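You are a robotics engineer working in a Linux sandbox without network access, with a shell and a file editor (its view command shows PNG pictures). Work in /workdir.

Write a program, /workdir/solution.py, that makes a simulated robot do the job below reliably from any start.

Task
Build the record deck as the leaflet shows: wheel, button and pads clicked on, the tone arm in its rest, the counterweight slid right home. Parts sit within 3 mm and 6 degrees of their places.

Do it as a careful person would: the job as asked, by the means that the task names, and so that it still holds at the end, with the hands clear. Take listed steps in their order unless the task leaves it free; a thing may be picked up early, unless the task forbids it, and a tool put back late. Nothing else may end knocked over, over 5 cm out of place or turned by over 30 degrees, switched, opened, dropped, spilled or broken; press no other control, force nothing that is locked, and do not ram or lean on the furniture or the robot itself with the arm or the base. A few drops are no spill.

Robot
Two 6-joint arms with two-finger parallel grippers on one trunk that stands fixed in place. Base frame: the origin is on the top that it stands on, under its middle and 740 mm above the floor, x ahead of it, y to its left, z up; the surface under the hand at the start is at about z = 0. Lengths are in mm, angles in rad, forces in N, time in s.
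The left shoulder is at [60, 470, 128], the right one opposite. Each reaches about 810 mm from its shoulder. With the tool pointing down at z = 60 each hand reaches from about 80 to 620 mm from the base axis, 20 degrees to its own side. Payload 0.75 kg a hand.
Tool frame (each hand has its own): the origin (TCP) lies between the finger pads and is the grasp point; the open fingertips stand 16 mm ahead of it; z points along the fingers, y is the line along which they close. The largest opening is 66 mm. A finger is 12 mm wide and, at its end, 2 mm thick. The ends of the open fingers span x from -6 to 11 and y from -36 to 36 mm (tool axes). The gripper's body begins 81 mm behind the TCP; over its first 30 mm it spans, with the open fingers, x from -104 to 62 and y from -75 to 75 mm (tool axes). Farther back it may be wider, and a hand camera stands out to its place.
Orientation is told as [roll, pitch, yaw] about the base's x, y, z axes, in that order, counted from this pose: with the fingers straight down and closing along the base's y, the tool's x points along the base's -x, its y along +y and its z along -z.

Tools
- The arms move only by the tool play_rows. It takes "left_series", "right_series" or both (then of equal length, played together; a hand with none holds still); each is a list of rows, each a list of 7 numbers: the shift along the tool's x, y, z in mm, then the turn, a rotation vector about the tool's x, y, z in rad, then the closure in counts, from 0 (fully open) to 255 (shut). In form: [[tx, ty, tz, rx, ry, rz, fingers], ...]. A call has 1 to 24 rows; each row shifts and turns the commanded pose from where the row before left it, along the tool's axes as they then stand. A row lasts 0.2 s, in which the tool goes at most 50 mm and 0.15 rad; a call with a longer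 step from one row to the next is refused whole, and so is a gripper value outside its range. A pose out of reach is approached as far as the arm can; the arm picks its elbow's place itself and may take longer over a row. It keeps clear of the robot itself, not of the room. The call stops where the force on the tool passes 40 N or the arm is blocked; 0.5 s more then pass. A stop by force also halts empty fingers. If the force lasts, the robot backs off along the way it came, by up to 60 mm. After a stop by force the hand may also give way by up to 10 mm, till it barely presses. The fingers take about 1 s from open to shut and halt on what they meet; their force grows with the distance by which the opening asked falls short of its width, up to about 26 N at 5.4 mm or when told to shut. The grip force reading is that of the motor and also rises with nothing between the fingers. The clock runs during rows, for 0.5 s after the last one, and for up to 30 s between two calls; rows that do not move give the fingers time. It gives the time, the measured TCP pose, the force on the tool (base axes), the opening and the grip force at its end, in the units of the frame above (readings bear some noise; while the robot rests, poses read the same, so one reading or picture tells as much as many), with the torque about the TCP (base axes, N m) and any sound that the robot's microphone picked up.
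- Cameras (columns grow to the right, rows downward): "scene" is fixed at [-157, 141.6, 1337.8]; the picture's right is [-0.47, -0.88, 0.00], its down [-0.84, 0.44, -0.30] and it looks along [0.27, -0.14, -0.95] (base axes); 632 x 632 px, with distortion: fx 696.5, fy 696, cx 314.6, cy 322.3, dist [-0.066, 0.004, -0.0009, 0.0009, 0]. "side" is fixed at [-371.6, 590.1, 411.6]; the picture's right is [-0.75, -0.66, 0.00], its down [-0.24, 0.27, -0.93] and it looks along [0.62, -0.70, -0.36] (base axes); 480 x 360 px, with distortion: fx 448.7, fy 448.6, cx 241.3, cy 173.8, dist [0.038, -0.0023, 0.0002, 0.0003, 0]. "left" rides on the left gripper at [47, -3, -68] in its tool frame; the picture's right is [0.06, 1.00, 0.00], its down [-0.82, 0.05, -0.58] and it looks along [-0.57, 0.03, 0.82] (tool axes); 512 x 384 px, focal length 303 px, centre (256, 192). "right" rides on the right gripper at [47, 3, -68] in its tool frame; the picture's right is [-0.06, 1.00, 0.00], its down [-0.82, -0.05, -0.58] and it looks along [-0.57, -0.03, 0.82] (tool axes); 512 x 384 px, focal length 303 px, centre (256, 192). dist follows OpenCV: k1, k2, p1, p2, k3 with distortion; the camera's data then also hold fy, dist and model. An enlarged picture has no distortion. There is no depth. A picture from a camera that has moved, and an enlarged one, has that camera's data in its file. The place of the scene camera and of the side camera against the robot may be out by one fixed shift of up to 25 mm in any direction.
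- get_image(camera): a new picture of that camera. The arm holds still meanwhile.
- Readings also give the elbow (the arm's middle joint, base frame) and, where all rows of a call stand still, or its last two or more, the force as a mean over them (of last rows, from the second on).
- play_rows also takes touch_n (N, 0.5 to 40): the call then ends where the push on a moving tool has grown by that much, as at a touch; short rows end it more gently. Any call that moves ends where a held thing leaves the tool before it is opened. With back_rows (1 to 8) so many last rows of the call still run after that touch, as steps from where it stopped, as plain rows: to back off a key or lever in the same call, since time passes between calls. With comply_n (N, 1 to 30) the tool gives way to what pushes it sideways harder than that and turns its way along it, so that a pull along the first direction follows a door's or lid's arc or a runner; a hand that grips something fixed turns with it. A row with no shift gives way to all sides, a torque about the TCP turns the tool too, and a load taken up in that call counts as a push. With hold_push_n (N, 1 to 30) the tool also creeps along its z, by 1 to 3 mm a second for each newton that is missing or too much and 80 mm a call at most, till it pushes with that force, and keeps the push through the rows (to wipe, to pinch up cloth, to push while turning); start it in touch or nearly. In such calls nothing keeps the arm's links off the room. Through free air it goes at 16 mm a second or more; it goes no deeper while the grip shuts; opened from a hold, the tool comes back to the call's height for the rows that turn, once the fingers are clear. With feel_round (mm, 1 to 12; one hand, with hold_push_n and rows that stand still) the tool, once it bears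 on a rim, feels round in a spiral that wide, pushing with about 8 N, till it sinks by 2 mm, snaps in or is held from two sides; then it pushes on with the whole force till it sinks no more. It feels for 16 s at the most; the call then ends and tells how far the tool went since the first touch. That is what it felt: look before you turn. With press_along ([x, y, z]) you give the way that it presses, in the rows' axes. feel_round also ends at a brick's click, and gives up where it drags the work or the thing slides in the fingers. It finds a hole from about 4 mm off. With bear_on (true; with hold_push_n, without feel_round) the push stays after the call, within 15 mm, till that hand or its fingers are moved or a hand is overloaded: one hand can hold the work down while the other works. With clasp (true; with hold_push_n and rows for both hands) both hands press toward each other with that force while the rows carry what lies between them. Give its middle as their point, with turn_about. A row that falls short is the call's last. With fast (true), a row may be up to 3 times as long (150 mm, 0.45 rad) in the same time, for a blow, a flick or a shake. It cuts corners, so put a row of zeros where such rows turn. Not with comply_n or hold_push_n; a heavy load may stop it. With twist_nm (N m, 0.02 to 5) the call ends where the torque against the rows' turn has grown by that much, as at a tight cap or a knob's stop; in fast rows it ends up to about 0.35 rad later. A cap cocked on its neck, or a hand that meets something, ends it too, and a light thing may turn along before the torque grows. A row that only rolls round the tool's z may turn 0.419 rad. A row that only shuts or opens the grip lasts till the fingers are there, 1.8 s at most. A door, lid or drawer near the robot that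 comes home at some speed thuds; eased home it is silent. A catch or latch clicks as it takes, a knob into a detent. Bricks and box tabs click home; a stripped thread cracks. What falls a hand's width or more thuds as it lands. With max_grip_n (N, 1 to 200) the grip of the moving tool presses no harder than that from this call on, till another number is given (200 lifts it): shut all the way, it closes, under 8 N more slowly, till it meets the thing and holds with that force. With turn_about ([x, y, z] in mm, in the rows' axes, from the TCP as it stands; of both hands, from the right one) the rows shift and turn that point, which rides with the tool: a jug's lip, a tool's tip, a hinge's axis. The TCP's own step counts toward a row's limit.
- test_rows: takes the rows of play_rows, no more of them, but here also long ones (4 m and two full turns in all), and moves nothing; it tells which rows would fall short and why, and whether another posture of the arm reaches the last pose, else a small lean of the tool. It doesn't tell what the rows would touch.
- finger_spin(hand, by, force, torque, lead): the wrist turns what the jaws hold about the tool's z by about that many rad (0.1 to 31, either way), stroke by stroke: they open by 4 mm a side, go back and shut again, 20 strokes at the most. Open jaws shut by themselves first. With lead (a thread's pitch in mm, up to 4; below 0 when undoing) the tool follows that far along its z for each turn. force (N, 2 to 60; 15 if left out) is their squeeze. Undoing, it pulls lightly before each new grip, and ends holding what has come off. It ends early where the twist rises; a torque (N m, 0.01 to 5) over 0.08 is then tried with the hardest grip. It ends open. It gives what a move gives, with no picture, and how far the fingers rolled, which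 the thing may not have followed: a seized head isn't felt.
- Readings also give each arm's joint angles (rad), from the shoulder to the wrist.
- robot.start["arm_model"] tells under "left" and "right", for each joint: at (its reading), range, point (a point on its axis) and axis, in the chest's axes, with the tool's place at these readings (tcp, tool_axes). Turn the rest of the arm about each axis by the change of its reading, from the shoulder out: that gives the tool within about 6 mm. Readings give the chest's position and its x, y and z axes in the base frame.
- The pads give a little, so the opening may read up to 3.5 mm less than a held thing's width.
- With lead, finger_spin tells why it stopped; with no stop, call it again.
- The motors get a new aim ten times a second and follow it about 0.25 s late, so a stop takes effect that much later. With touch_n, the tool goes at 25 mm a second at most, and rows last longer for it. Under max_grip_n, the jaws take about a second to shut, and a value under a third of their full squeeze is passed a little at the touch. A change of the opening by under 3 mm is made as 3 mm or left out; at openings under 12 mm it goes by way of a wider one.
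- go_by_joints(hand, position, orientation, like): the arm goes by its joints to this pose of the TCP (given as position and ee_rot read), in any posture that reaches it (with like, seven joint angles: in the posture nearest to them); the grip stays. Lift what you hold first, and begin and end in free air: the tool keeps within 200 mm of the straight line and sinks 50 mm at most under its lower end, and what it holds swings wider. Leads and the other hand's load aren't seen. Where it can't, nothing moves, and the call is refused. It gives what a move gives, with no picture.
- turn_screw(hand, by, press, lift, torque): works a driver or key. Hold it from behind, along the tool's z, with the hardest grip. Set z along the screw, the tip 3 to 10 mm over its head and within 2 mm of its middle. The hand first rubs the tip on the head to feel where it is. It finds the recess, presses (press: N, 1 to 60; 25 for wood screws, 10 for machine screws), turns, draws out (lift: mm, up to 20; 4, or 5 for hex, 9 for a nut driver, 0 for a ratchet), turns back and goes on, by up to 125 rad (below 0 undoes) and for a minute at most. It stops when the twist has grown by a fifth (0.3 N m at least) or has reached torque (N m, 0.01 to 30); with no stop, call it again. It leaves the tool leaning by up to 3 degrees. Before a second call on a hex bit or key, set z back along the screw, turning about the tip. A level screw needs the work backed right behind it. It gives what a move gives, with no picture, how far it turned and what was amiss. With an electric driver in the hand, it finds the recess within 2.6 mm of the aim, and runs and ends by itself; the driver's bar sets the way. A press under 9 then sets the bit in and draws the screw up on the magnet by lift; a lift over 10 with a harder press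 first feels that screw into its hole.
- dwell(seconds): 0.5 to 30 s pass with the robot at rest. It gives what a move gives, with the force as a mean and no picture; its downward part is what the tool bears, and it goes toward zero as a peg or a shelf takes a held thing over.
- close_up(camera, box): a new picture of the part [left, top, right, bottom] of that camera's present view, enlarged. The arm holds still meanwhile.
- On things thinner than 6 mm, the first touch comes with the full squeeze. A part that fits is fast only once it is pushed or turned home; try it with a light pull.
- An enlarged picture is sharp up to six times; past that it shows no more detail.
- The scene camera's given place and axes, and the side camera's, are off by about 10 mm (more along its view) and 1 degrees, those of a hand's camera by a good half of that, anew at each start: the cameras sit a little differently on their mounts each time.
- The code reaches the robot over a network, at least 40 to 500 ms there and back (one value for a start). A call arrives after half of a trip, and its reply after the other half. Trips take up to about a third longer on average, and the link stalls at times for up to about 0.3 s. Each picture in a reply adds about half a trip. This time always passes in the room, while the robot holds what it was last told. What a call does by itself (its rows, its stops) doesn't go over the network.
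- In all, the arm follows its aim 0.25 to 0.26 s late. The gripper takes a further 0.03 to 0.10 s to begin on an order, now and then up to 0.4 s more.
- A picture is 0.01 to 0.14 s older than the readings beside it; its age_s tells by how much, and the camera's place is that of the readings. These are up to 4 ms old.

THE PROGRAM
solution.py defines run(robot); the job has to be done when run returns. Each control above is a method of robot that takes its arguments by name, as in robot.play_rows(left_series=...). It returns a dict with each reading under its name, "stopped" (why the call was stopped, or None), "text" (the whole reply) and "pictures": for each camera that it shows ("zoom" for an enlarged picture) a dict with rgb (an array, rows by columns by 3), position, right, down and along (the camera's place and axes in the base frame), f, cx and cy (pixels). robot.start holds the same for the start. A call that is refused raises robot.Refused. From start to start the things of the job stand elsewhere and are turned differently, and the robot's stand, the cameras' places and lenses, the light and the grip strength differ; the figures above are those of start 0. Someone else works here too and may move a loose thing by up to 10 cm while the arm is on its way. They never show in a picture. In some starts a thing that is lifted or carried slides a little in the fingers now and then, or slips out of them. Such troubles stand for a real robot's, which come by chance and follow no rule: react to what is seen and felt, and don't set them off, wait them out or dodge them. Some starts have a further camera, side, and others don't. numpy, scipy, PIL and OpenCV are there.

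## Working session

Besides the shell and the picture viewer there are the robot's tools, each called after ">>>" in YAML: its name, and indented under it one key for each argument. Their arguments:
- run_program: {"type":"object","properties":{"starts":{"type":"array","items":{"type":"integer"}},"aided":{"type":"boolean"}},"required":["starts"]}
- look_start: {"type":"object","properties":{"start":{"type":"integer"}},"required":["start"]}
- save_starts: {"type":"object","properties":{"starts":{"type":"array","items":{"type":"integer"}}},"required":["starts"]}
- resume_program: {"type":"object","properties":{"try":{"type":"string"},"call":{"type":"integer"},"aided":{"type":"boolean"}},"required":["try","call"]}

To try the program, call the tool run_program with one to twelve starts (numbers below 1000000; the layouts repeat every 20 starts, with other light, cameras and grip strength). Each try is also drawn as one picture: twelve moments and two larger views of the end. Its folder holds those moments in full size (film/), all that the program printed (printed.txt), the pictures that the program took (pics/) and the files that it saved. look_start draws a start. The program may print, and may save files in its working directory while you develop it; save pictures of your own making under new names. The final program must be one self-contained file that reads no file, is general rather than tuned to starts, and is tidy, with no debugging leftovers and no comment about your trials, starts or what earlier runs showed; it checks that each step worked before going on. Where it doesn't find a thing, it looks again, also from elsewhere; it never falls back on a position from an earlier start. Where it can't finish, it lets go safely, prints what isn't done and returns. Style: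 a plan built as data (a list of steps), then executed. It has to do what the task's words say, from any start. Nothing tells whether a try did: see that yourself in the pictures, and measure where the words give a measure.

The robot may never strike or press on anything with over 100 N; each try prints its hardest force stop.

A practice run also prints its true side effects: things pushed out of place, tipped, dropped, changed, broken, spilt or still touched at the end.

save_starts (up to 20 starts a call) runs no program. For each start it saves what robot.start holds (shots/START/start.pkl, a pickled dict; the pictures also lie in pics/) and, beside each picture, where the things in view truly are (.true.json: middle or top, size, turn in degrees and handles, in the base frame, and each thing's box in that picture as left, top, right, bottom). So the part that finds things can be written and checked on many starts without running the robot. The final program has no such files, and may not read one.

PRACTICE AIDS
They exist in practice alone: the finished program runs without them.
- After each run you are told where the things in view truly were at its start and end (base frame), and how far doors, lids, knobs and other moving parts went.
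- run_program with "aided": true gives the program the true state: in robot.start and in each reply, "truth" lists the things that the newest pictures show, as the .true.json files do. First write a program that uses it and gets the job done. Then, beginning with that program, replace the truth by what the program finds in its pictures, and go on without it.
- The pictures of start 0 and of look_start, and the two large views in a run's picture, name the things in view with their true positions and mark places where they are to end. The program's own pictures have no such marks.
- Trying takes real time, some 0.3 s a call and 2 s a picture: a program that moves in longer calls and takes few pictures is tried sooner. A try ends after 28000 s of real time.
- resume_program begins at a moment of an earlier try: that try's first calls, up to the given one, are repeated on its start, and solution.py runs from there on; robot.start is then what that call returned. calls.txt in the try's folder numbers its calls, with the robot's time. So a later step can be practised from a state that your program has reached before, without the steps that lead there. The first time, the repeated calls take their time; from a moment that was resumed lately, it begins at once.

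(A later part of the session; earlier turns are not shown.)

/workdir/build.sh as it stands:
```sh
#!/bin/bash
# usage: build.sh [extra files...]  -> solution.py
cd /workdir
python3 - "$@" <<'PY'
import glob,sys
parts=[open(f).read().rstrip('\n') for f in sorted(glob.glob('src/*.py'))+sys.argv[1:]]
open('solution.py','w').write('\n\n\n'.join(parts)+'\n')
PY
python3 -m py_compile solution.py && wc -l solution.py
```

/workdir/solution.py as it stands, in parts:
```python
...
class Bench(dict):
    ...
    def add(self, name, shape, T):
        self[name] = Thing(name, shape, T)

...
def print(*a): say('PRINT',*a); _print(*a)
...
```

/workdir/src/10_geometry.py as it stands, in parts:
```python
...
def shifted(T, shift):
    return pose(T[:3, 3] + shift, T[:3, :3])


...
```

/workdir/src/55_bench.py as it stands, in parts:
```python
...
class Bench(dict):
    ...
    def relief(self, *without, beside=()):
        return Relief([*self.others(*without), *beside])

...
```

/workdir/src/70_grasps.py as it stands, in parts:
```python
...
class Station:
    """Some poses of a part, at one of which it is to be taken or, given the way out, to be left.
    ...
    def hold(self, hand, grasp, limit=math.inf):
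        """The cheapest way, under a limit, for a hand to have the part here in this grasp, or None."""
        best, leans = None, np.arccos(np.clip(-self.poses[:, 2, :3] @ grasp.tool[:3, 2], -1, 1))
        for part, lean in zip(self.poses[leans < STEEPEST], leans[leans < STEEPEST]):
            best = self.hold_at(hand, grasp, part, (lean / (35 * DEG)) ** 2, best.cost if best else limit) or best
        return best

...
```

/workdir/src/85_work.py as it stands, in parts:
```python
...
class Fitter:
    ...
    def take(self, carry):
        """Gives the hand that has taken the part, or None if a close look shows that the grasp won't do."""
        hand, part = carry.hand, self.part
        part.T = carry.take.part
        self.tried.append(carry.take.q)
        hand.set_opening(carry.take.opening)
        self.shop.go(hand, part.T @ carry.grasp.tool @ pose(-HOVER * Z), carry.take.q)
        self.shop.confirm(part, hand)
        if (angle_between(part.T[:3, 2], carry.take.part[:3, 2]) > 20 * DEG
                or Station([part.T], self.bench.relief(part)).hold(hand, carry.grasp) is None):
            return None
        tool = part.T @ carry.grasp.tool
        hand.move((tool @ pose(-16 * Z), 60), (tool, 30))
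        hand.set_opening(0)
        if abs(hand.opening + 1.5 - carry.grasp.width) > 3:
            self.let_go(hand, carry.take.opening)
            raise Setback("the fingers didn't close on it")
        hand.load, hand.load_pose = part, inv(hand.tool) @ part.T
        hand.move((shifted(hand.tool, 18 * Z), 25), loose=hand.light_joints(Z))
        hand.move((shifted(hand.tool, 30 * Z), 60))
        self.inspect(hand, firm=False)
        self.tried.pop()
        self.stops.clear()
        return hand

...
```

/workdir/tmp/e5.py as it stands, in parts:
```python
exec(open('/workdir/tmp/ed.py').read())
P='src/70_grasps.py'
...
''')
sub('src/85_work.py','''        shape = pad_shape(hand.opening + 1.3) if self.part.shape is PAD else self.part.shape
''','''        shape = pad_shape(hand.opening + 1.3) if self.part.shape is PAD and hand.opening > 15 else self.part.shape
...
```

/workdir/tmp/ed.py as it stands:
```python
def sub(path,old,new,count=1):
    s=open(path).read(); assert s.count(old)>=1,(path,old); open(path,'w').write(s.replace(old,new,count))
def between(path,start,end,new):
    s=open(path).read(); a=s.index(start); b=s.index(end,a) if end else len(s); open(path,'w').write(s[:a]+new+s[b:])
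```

```bash
cd /workdir && python3 - <<'EOF'
exec(open('/workdir/tmp/ed.py').read())
sub('src/85_work.py','''or Station([part.T], self.bench.relief(part)).hold(hand, carry.grasp) is None):''','''or Station([shifted(part.T, 2 * Z)], self.bench.relief(part)).hold(hand, carry.grasp) is None):''')
EOF
cat src/20_shapes.py src/30_views.py src/65_calibration.py
```

```text
# ---------------------------------------------------------------- solids and their outlines

class Lathe:
    """A turned solid about its z axis: an outer profile of (radius, z), and rims of its bore."""

    def __init__(self, profile, rims=(), bore=0.0, place=None, paint=None):
        self.profile = np.array(profile, float)
        self.rims = np.unique(np.array(list(profile) + list(rims), float), axis=0)
        self.bore = bore
        self.place = np.eye(4) if place is None else place
        self.back = np.linalg.inv(self.place)
        self.paint = paint

    def depth(self, points):
        """How far points lie inside (below zero: outside)."""
        p = apply(self.back, points)
        r, z = np.hypot(p[..., 0], p[..., 1]), p[..., 2]
        radii, heights = self.profile.T
        radial = np.interp(z, heights + 1e-6 * np.arange(len(heights)), radii) - r
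        if self.bore:
            radial = np.minimum(radial, r - self.bore)
        return np.minimum(radial, np.minimum(z - heights[0], heights[-1] - z))

    def outline(self, eye, step):
        points, tangents = [], []
        for r, z in self.rims:
            n = max(12, int(2 * math.pi * r / step))
            a = (np.arange(n) + 0.5) * 2 * math.pi / n
            points.append(np.c_[r * np.cos(a), r * np.sin(a), np.full(n, z)])
            tangents.append(np.c_[-np.sin(a), np.cos(a), np.zeros(n)])
        e = apply(self.back, eye)
        for (r0, z0), (r1, z1) in zip(self.profile, self.profile[1:]):
            if z1 - z0 < 1.5 or abs(r1 - r0) > 1e-6 or math.hypot(e[0], e[1]) < 1.05 * r0:
                continue
            n = max(2, int((z1 - z0) / step))
            z = z0 + (np.arange(n) + 0.5) * (z1 - z0) / n
            for side in (-1, 1):
                a = math.atan2(e[1], e[0]) + side * math.acos(r0 / math.hypot(e[0], e[1]))
                points.append(np.c_[np.full(n, r0 * math.cos(a)), np.full(n, r0 * math.sin(a)), z])
                tangents.append(np.tile(Z, (n, 1)))
        return apply(self.place, np.vstack(points)), np.vstack(tangents) @ self.place[:3, :3].T

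    def pieces(self):
        """The corners of convex pieces that make up the solid."""
        a = np.linspace(0, 2 * math.pi, 25)
        circle = np.c_[np.cos(a), np.sin(a), np.zeros(25)]
        for (r0, z0), (r1, z1) in zip(self.profile, self.profile[1:]):
            rims = np.array([r * circle + z * Z for r, z in ((r0, z0), (r1, z1), (self.bore, z0), (self.bore, z1))])
            for sector in [rims[:, k:k + 2] for k in range(24)] if self.bore > 20 else [rims[:2]] if z1 > z0 else []:
                yield apply(self.place, sector.reshape(-1, 3))

    def skin(self, step):
        """Points all over the surface, with their normals."""
        points, normals = [], []
        closed = np.vstack([[self.bore, self.profile[0, 1]], self.profile, [self.bore, self.profile[-1, 1]]])
        for p, q in zip(closed, closed[1:]):
            if norm(q - p) < 1e-6:
                continue
            along = unit(q - p)
            m = max(1, round(norm(q - p) / step))
            for r, z in p + np.outer((np.arange(m) + 0.5) / m, q - p):
                a = np.linspace(0, 2 * math.pi, max(4, int(2 * math.pi * r / step)), endpoint=False)
                points.append(np.c_[r * np.cos(a), r * np.sin(a), np.full(len(a), z)])
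                normals.append(np.c_[along[1] * np.cos(a), along[1] * np.sin(a), np.full(len(a), -along[0])])
        return apply(self.place, np.vstack(points)), np.vstack(normals) @ self.place[:3, :3].T


class Prism:
    """A convex solid with eight corners, ordered like those of a box (z slowest, y fastest)."""

    FACES = ((0, 1, 3, 2), (4, 5, 7, 6), (0, 1, 5, 4), (2, 3, 7, 6), (0, 2, 6, 4), (1, 3, 7, 5))

    def __init__(self, corners, place=None, paint=None):
        self.corners = apply(np.eye(4) if place is None else place, corners)
        self.faces = self.corners[np.array(self.FACES)]
        normals = unit(np.cross(self.faces[:, 2] - self.faces[:, 0], self.faces[:, 3] - self.faces[:, 1]))
        outward = self.faces.mean(axis=1) - self.corners.mean(axis=0)
        self.normals = normals * np.sign((normals * outward).sum(axis=1))[:, None]
        self.levels = np.einsum("fi,fci->fc", self.normals, self.faces).max(axis=1)
        self.paint = paint

    def depth(self, points):
        return (self.levels[:, None] - self.normals @ points.reshape(-1, 3).T).min(axis=0).reshape(points.shape[:-1])

    def outline(self, eye, step):
        points, tangents = [], []
        for i, j in itertools.combinations(range(8), 2):
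            if i ^ j in (1, 2, 4):
                edge = self.corners[j] - self.corners[i]
                n = max(2, min(60, int(norm(edge) / step)))
                points.append(self.corners[i] + np.outer((np.arange(n) + 0.5) / n, edge))
                tangents.append(np.tile(unit(edge), (n, 1)))
        return np.vstack(points), np.vstack(tangents)

    def pieces(self):
        yield self.corners

    def skin(self, step):
        points, normals = [], []
        for (a, b, c, d), normal in zip(self.faces, self.normals):
            u, v = (np.linspace(0, 1, 2 + int(norm(e) / step))[:, None] for e in (b - a, d - a))
            near, far = a + u * (b - a), d + u * (c - d)
            points.append((near[:, None] + v * (far - near)[:, None]).reshape(-1, 3))
            normals.append(np.tile(normal, (len(points[-1]), 1)))
        return np.vstack(points), np.vstack(normals)


def block(low, high, **more):
    xs, ys, zs = zip(low, high)
    return Prism([(x, y, z) for z in zs for x in xs for y in ys], **more)


class Shape:
    """A rigid thing made of solids."""

    RAY = np.r_[0.4, 0.8, 1.4, 2.2, 3.2, np.arange(4.5, 30, 2), np.arange(31, 90, 4)]

    def __init__(self, *solids):
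        self.solids = solids
        corners = [np.vstack([np.zeros((0, 3)), *solid.pieces()]) for solid in solids]
        self.corners = np.vstack(corners)
        self.boxes = [(solid, c.min(axis=0) - 0.1, c.max(axis=0) + 0.1) for solid, c in zip(solids, corners) if len(c)]

    def depth(self, points):
        return np.max([s.depth(points) for s in self.solids], axis=0)

    def hides(self, points, eye, reach=1.0):
        """Which points the shape hides from the eye."""
        ways = np.minimum(reach * self.RAY, np.linalg.norm(eye - points, axis=1)[:, None])
        rays = points[:, None] + unit(eye - points)[:, None] * ways[..., None]
        hidden, (lows, highs) = np.zeros(len(points), bool), np.sort([rays[:, 0], rays[:, -1]], axis=0)
        for solid, low, high in self.boxes:
            near = ~hidden & ((lows < high) & (highs > low)).all(axis=1)
            if near.any():
                hidden[near] = (solid.depth(rays[near]) > 0.06).any(axis=1)
        return hidden

    def painted(self, eye, step):
        """Points of the painted faces that are seen from the eye, the area that each shows, and its paint."""
        skins = [(*solid.skin(step), solid.paint) for solid in self.solids if solid.paint is not None]
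        points, normals = (np.vstack([skin[k] for skin in skins]) for k in (0, 1))
        paints = np.concatenate([np.full(len(skin[0]), skin[2]) for skin in skins])
        areas = step ** 2 * (unit(eye - points) * normals).sum(axis=1)
        seen = (areas > 0) & ~self.hides(points, eye)
        return points[seen], areas[seen], paints[seen]

    def outline(self, eye, step):
        """Points and tangents of the edges that are seen from the eye."""
        parts = [s.outline(eye, step) for s in self.solids]
        points, tangents = (np.vstack(p) for p in zip(*parts))
        seen = ~self.hides(points, eye) & (self.depth(points) < 0.06)
        return points[seen], tangents[seen]
# ---------------------------------------------------------------- pictures and edge fitting

class View:
    """One undistorted picture with the pose of its camera (x right, y down, z along)."""

    def __init__(self, picture, camera=None):
        self.rgb = np.asarray(picture["rgb"])
        self.f, self.centre = float(picture["f"]), np.array([picture["cx"], picture["cy"]]) - 0.5
        axes = Rotation.from_matrix(np.c_[picture["right"], picture["down"], picture["along"]]).as_matrix()
        self.told = pose(picture["position"], axes)
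        self.camera = self.told if camera is None else camera
        self.size = np.array(self.rgb.shape[1::-1])
        self.covered = np.zeros(self.rgb.shape[:2], np.uint8)

    @property
    def eye(self):
        return self.camera[:3, 3]

    def pixels(self, points):
        p = apply(inv(self.camera), points)
        return self.centre + self.f * p[..., :2] / np.maximum(p[..., 2:], 1.0)

    def on_level(self, pixels, z):
        """Where the rays through some pixels meet the level z."""
        flat = (np.asarray(pixels, float) - self.centre) / self.f
        rays = np.concatenate([flat, np.ones_like(flat[..., :1])], axis=-1) @ self.camera[:3, :3].T
        return self.eye + rays * (z - self.eye[2]) / rays[..., 2:]

    def shows(self, pixels, margin=2):
        inside = ((pixels > margin) & (pixels < self.size - 1 - margin)).all(axis=-1)
        at = np.clip(np.round(pixels), 0, self.size - 1).astype(int)
        return inside & (self.covered[at[..., 1], at[..., 0]] == 0)

    def filled_by(self, shape, T, margin=0):
        """The pixels that a shape fills, with a margin round them."""
        filled = np.zeros_like(self.covered)
        for solid in shape.solids:
            for corners in solid.pieces():
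                hull = cv2.convexHull(np.round(np.clip(self.pixels(apply(T, corners)), -9999, 9999)).astype(np.int32))
                cv2.fillConvexPoly(filled, hull, 1)
                cv2.polylines(filled, [hull], True, 1, max(1, round(2 * margin)))
        return filled > 0

    def cover(self, shape, T):
        self.covered |= self.filled_by(shape, T, self.f / 100)

    def box_round(self, pixels):
        """A box for an enlarged picture that holds these pixels."""
        low, high = np.clip(pixels.min(axis=0), 0, self.size), np.clip(pixels.max(axis=0), 0, self.size)
        size = self.size * np.clip(((high - low) / self.size).max(), 1 / 6, 1)
        corner = np.clip((low + high - size) / 2, 0, self.size - size)
        return [int(round(v)) for v in (*corner, *(corner + size))]

    @functools.lru_cache(14)
    def blurred(self, blur):
        return cv2.GaussianBlur(np.float32(self.rgb), (0, 0), blur)

    def colours(self, pixels, blur=0.8):
        grid = np.asarray(pixels, np.float32).reshape(len(pixels), -1, 2)
        found = cv2.remap(self.blurred(blur), grid, None, cv2.INTER_LINEAR, borderMode=cv2.BORDER_REPLICATE)
        return found.reshape(*np.shape(pixels)[:-1], 3)

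    def trace(self, points, tangents):
        """Pixels and unit normals of edge points, and which of them the picture shows."""
        pixels = self.pixels(points)
        along = self.pixels(points + 0.05 * tangents) - pixels
        length = np.linalg.norm(along, axis=1) * np.linalg.norm(points - self.eye, axis=1) / (0.05 * self.f)
        keep = self.shows(pixels) & (length > 0.2)
        return pixels, unit(along)[:, ::-1] * (1, -1), keep

    def slopes(self, pixels, normals, reach):
        """Offsets along each normal, and the edge strength (0 to 1) at each of them."""
        pitch = max(0.5, reach / 16)
        blur = 0.8 if pitch < 1 else 1.5 if pitch < 2 else 3.0
        offsets = np.arange(-round(reach / pitch) - 2, round(reach / pitch) + 3) * pitch
        line = pixels[:, None] + offsets[:, None] * normals[:, None]
        side = normals[:, None, ::-1] * (2 * blur, -2 * blur)
        colour = sum(self.colours(line + k * side, blur) for k in (-1, 0, 1)) / 3
        slope = np.linalg.norm(colour[:, 2:] - colour[:, :-2], axis=2) * blur / (2 * pitch)
        slope *= self.shows(line[:, 1:-1], 1)
        return offsets[1:-1], slope


def edge_peaks(view, pixels, normals, reach):
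    """The places (sub-pixel) and strengths of the edges that cross each normal."""
    offsets, slope = view.slopes(pixels, normals, reach)
    left, mid, right = slope[:, :-2], slope[:, 1:-1], slope[:, 2:]
    peak = (mid >= left) & (mid > right) & (left > 0) & (right > 0)
    shift = 0.5 * (left - right) / np.minimum(left - 2 * mid + right, -1e-6)
    places = offsets[1:-1] + np.where(peak, shift, 0) * (offsets[1] - offsets[0])
    strength = np.maximum(mid - 1.0, 0)
    return places, np.where(peak, strength / (strength + 6.0), 0)


def edge_rows(view, points, normals, about):
    """How the pixels of points move along their normals under a step about a point."""
    p = apply(inv(view.camera), points)
    pull = np.c_[normals, -(normals * p[:, :2]).sum(axis=1) / p[:, 2]] * view.f / p[:, 2:]
    pull = pull @ view.camera[:3, :3].T
    return np.c_[pull, np.cross(points - about, pull)]


def seen_edges(shape, T, view, step, hidden=None):
    points, tangents = shape.outline(apply(inv(T), view.eye), step)
    points, tangents = apply(T, points), tangents @ T[:3, :3].T
    pixels, normals, keep = view.trace(points, tangents)
    if hidden is not None and keep.any():
        keep[keep] = ~hidden(points[keep], view.eye)
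    return points[keep], tangents[keep], pixels[keep], normals[keep]


Fit = collections.namedtuple("Fit", "T support evidence information")


def fit(shape, T, views, slack, reach, step=1.0, hidden=None, about=None):
    """Moves a shape from pose T onto the edges in some views.

    slack is the 6 x 6 covariance of the step (shift, turn about the point `about`), and
    reach is how far off, in mm, the edges may lie at first. Gives the pose, the edges' mean support
    (0 to 1), the length of those that are seen less of those that are missed, and the information
    matrix that they gave. Edges that lie in the dark aren't missed.
    """
    start, stiffness = T, np.linalg.inv(slack)
    centre = apply(inv(T), T[:3, 3] if about is None else about)
    finest = min((norm(T[:3, 3] - v.eye) / v.f for v in views), default=1.0)
    rounds = max(2, int(math.log(max(reach / (2.5 * finest), 1)) / math.log(1.7)) + 3)
    for level in range(rounds):
        about, measured, light = apply(T, centre), [], []
        for view in views:
            points, _, pixels, normals = seen_edges(shape, T, view, step, hidden)
            if len(points) < 6:
                continue
            width = max(2.5, reach / 1.7 ** level * view.f / np.median(np.linalg.norm(points - view.eye, axis=1)))
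            measured.append((edge_rows(view, points, normals, about), width,
                             *edge_peaks(view, pixels, normals, 1.5 * width)))
            light.append(view.colours(pixels, 3.0).max(axis=1))
        if not measured:
            return Fit(start, 0.0, 0.0, np.zeros((6, 6)))
        drift = np.r_[about - apply(start, centre), turn_of(T[:3, :3] @ start[:3, :3].T)]
        move = np.zeros(6)
        for spread in (0.6, 0.5, 0.4, 0.33):
            information, gain, scores = np.zeros((6, 6)), np.zeros(6), []
            for rows, width, places, strength in measured:
                sigma = spread * width
                weight = strength * np.exp(-0.5 * ((places - (rows @ move)[:, None]) / sigma) ** 2)
                scores.append(weight.max(axis=1))
                total = weight.sum(axis=1)
                target = (weight * places).sum(axis=1) / (total + 1e-9)
                trust = scores[-1] / (scores[-1] + 0.25) / (4 * sigma ** 2)
                information += rows.T @ (rows * trust[:, None])
                gain += rows.T @ (trust * target)
            move = np.linalg.solve(information + stiffness, gain - stiffness @ drift)
        T, scores = nudged(T, move, about), np.concatenate(scores)
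    lit = np.maximum(np.clip((np.concatenate(light) - 15) / 30, 0.05, 1), scores)
    return Fit(T, float(scores.sum() / lit.sum()), step * float((scores - 0.25 * lit).sum()), information)


def spread(shift, tilt, spin=None, axis=Z, rise=None):
    """A covariance for a step: shift in mm (rise: along the axis), tilt and spin about the axis in rad."""
    along = np.outer(axis, axis)
    across = np.eye(3) - along
    C = np.zeros((6, 6))
    C[:3, :3] = shift ** 2 * across + (shift if rise is None else rise) ** 2 * along
    C[3:, 3:] = tilt ** 2 * across + (tilt if spin is None else spin) ** 2 * along
    return C


class EdgeMap:
    """Edge strength by direction, in a shrunk picture; maps of some paints may follow as further layers."""

    BINS, UNSEEN = 12, 0.2

    def __init__(self, view, shrink, paints=()):
        self.view, self.shrink = view, min(1.0, shrink)
        size = np.round(view.size * self.shrink).astype(int)
        self.factor = size / view.size
        small = cv2.GaussianBlur(cv2.resize(np.float32(view.rgb), size, interpolation=cv2.INTER_AREA), (0, 0), 0.7)
        gx, gy = (cv2.Scharr(small, cv2.CV_32F, *d) / 32 for d in ((1, 0), (0, 1)))
        xx, yy, xy = (gx * gx).sum(axis=2), (gy * gy).sum(axis=2), (gx * gy).sum(axis=2)
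        slope, direction = np.sqrt(xx + yy), 0.5 * np.arctan2(2 * xy, xx - yy)
        slope = np.maximum(slope - np.maximum(1.0, 0.6 * cv2.blur(slope, (7, 7))), 0)
        covered = cv2.resize(view.covered.astype(np.float32), size, interpolation=cv2.INTER_AREA) > 0.3
        self.strength = np.where(covered, 0, slope / (slope + 3.0))
        maps = []
        for k in range(self.BINS):
            fitting = (self.strength * np.cos(direction - k * math.pi / self.BINS) ** 8).astype(np.float32)
            maps.append(cv2.GaussianBlur(cv2.dilate(fitting, np.ones((2, 2))), (0, 0), 0.7))
        maps += [cv2.resize(paint, size, interpolation=cv2.INTER_AREA) * ~covered for paint in paints]
        self.maps = np.round(255 * np.maximum(maps, self.UNSEEN * covered)).astype(np.uint8)

    def match(self, points, tangents, reach, paints=-1):
        """For each of some outlines: its best support, and the shift within reach (pixels) that gives it.

        Points for which a paint's number is given lie on a face, not on an edge.
        """
        r = max(1, int(reach * self.shrink))
        padded = np.pad(self.maps, ((0, 0), (2 * r, 2 * r), (2 * r, 2 * r)), constant_values=255 * self.UNSEEN)
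        windows = np.lib.stride_tricks.sliding_window_view(padded, (2 * r + 1, 2 * r + 1), axis=(1, 2))
        pixels, normals, _ = self.view.trace(points.reshape(-1, 3), tangents.reshape(-1, 3))
        bins = np.round(np.arctan2(normals[:, 1], normals[:, 0]) / math.pi * self.BINS).astype(int) % self.BINS
        bins = np.where(np.ravel(paints) < 0, bins, self.BINS + np.ravel(paints))
        last = np.array(windows.shape[2:0:-1]) - 1
        x, y = np.clip(np.round((pixels + 0.5) * self.factor) + r, 0, last).astype(int).T
        kind = np.min_scalar_type(255 * points.shape[1])
        total = np.array([windows[tuple(places)].sum(axis=0, dtype=kind).ravel()
                          for places in np.reshape([bins, y, x], (3, *points.shape[:2])).swapaxes(0, 1)])
        y, x = np.divmod(total.argmax(axis=1), 2 * r + 1)
        return total.max(axis=1) / (255 * points.shape[1]), np.c_[x - r, y - r] / self.factor


def outlines(shape, poses, view, step, hidden=None):
    """The points and the tangents of a shape's seen edges at some poses, equally many for each."""
    edges = [seen_edges(shape, T, view, step, hidden)[:2] for T in poses]
    count = max(6, max(len(points) for points, _ in edges))
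    return np.stack([np.array(edge)[:, np.arange(count) * len(edge[0]) // count] if len(edge[0])
                     else np.broadcast_to(view.eye, (2, count, 3)) for edge in edges], axis=1)


def slide(shape, poses, view, reach, step=1.5, hidden=None):
    """The best of some poses, once each is shifted across the view by up to reach mm to where the edges match."""
    scale = view.f / apply(inv(view.camera), apply(poses[0], shape.corners.mean(axis=0)))[2]
    supports, shifts = EdgeMap(view, 1.5 / step / scale).match(*outlines(shape, poses, view, step, hidden), reach * scale)
    return shifted(poses[supports.argmax()], view.camera[:3, :2] @ shifts[supports.argmax()] / scale)


def level_with(other, T, view):
    """Pose T, shifted along the line of sight to the height of another."""
    return pose(view.on_level(view.pixels(T[:3, 3]), other[2, 3]), T[:3, :3])


def top_view(views, low, high, scale):
    """Pictures from one place, pieced together as if the camera had looked straight down on a part of the table."""
    eye, size = views[0].eye, np.round(np.subtract(high, low) * scale).astype(int)
    cy, cx = (high - eye[:2]) * scale
    top = View(dict(rgb=np.zeros((*size, 3), np.float32), f=scale * eye[2], cx=cx, cy=cy, position=eye, right=-Y, down=-X, along=-Z))
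    points = top.on_level(np.dstack(np.meshgrid(*map(np.arange, top.size))), 0)
    total = np.zeros(size, np.float32)
    for view in views:
        pixels = view.pixels(points).astype(np.float32)
        inner = cv2.distanceTransform(np.pad(1 - view.covered[2:-2, 2:-2], 2), cv2.DIST_L1, 3)
        weight = cv2.remap(inner, pixels, None, cv2.INTER_LINEAR)
        top.rgb += weight[..., None] * cv2.remap(np.float32(view.rgb), pixels, None, cv2.INTER_LINEAR)
        total += weight
    top.rgb = np.round(top.rgb / np.maximum(total, 1e-6)[..., None]).astype(np.uint8)
    top.covered = cv2.dilate((total < 1).astype(np.uint8), np.ones((7, 7)))
    return top
# ---------------------------------------------------------------- measuring the arms' flaws

# Each view: the point of the plinth that the left hand looks at (the right one: mirrored), yaw, lean and distance.
CALIBRATION_VIEWS = [((0, 30), 0, 0, 280), ((-10, 60), 50, -5, 250), ((0, 30), -50, 0, 260),
                     ((10, -30), 0, 25, 300), ((0, 90), 20, -15, 260), ((0, -40), -10, 5, 250)]


class Calibration:
    """Finds both arms' flaws and the plinth's place from pictures of the plinth and of the fingers."""

    def __init__(self, hands, plinth):
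        self.hands, self.guess, self.plinth = hands, plinth, plinth
        self.views, self.sightings = [], {}

    def note(self, hand, view, found, floor, of_fingers):
        """Keeps a fit to the plinth (or the fingers) in a view, with a floor for its covariance."""
        self.sightings.pop((view, of_fingers), None)
        if found.support > 0.25:
            covariance = np.linalg.inv(found.information + 1e-6 * np.eye(6)) + floor
            whitening = np.linalg.cholesky(np.linalg.inv(covariance)).T
            self.sightings[view, of_fingers] = (hand, inv(view.camera), found.T, whitening)

    def sight_fingers(self, hand):
        """Fits the fingers to what is dark in all of a hand's views."""
        views = [view for owner, view in self.views if owner is hand]
        light = np.max([view.rgb for view in views], axis=(0, 3)).astype(float)
        shadow = hand.outlook()
        shadow.covered[:] = 0
        shadow.rgb = np.dstack([200 * np.clip(light / np.median(light), 0.2, 0.8)] * 3)
        ends, along = finger_ends(hand.opening), shadow.camera[:3, 2]
        starts = [slide(ends, [pose(along * depth)], shadow, 14, 0.7) for depth in range(-21, 22, 3)]
        best = max((fit(ends, T, [shadow], spread(4, 0.015), 2.5, 0.5) for T in starts), key=lambda f: f.support)
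        self.note(hand, shadow, best, spread(0.15, 1.0 * DEG), True)

    def sight_plinth(self, hand, view, reach):
        along = hand.orient(view).camera[:3, 2]
        rolls = [nudged(self.plinth, np.r_[along * depth, along * angle * DEG], view.eye)
                 for angle in range(-8, 9, 2) for depth in (0, -15, 15)]
        starts = [slide(PLINTH, rolls, view, reach, 3)] + [self.plinth] * (reach < 30)
        rough = [fit(PLINTH, T, [view], spread(15, 0.06), 10, 2).T for T in starts]
        best = max((fit(PLINTH, T, [view], spread(15, 0.06), 1.5, 1) for T in rough), key=lambda f: f.evidence)
        self.note(hand, view, best, spread(0.15, 0.04 * DEG), False)

    def unpack(self, x):
        flaws = dict(zip(self.hands, x[3:].reshape(len(self.hands), -1) * FLAW_SPREAD))
        return flaws, nudged(self.guess, np.r_[30 * x[:2], 0, 0, 0, 2 * DEG * x[2]])

    def misfits(self, x):
        flaws, plinth = self.unpack(x)
        found = []
        for (view, of_fingers), (hand, to_camera, T, whitening) in self.sightings.items():
            seen = inv(hand.mount(flaws[hand]))
            if not of_fingers:
                seen = seen @ inv(hand.tool_at(view.q, flaws[hand])) @ plinth
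            found.append(whitening @ difference(inv(to_camera) @ seen, T))
        return np.reshape(found, (-1, 6))

    def solve(self):
        """Gives the misfit of each sighting."""
        x = np.zeros(3 + len(self.hands) * len(FLAW_SPREAD))
        for tolerance in (1e6, 3000, 300, 100, 30, 12):
            misfits = self.misfits(x)
            trust = np.repeat(1 / (1 + (misfits ** 2).sum(axis=1) / tolerance), 6)
            J = np.array([(self.misfits(x + 1e-4 * e) - misfits).ravel() / 1e-4 for e in np.eye(len(x))]).T
            x -= np.linalg.solve(J.T @ (J * trust[:, None]) + np.eye(len(x)), J.T @ (trust * misfits.ravel()) + x)
        flaws, self.plinth = self.unpack(x)
        for hand in self.hands:
            hand.flaws = flaws[hand]
        return np.linalg.norm(self.misfits(x), axis=1)

    def work_out(self):
        """Fits all views, roughly first and then from what that gave; gives the hands that need more views."""
        for hand in self.hands:
            self.sight_fingers(hand)
        for reach in (70, 25, 10):
            self.solve()
            for hand, view in self.views:
                self.sight_plinth(hand, view, reach)
        good = collections.Counter((self.sightings[key][0], key[1]) for key, misfit in zip(self.sightings, self.solve()) if misfit < 4)
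        return [hand for hand in self.hands if good[hand, False] < 5 or good[hand, True] < 1]
```

```bash
cd /workdir && ./build.sh && awk 'length>120{print FILENAME":"FNR": "length}' src/*.py; python3 - <<'EOF'
import ast,re,collections
s=open('/workdir/solution.py').read(); t=ast.parse(s)
words=collections.Counter(re.findall(r'[A-Za-z_]\w*',s))
names=set()
for n in ast.walk(t):
    if isinstance(n,(ast.FunctionDef,ast.ClassDef)): names.add(n.name)
    if isinstance(n,ast.Name) and isinstance(n.ctx,ast.Store): names.add(n.id)
    if isinstance(n,ast.Attribute) and isinstance(n.ctx,ast.Store): names.add(n.attr)
    if isinstance(n,ast.arg): names.add(n.arg)
print('used once:',sorted(n for n in names if words[n]<2))
for f in ast.walk(t):
    if isinstance(f,ast.FunctionDef):
        loads={n.id for n in ast.walk(f) if isinstance(n,ast.Name) and isinstance(n.ctx,ast.Load)}
        st={n.id for n in ast.walk(f) if isinstance(n,ast.Name) and isinstance(n.ctx,ast.Store)}|{a.arg for a in f.args.args}
        u=st-loads-{'_','self'}
        if u: print(f.name,u)
attrs={n.attr for n in ast.walk(t) if isinstance(n,ast.Attribute) and isinstance(n.ctx,ast.Load)}
print('attrs never read:',{n.attr for n in ast.walk(t) if isinstance(n,ast.Attribute) and isinstance(n.ctx,ast.Store)}-attrs)
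EOF
grep -n "open(\|pickle\|truth\|imwrite" solution.py
```

```text
2466 solution.py
src/30_views.py:222: 122
src/30_views.py:235: 133
src/60_hand.py:342: 124
src/65_calibration.py:79: 135
src/70_grasps.py:85: 121
src/70_grasps.py:115: 124
src/70_grasps.py:184: 126
src/72_search.py:59: 124
src/72_search.py:68: 125
src/72_search.py:113: 125
src/72_search.py:158: 128
src/72_search.py:183: 123
src/72_search.py:184: 130
src/72_search.py:226: 122
src/80_shop.py:59: 124
src/80_shop.py:87: 122
src/80_shop.py:93: 121
src/82_survey.py:58: 138
src/82_survey.py:141: 121
src/85_work.py:202: 123
src/85_work.py:279: 121
src/85_work.py:305: 122
src/85_work.py:406: 142
used once: []
outline {'eye'}
attrs never read: {'reply'}
```

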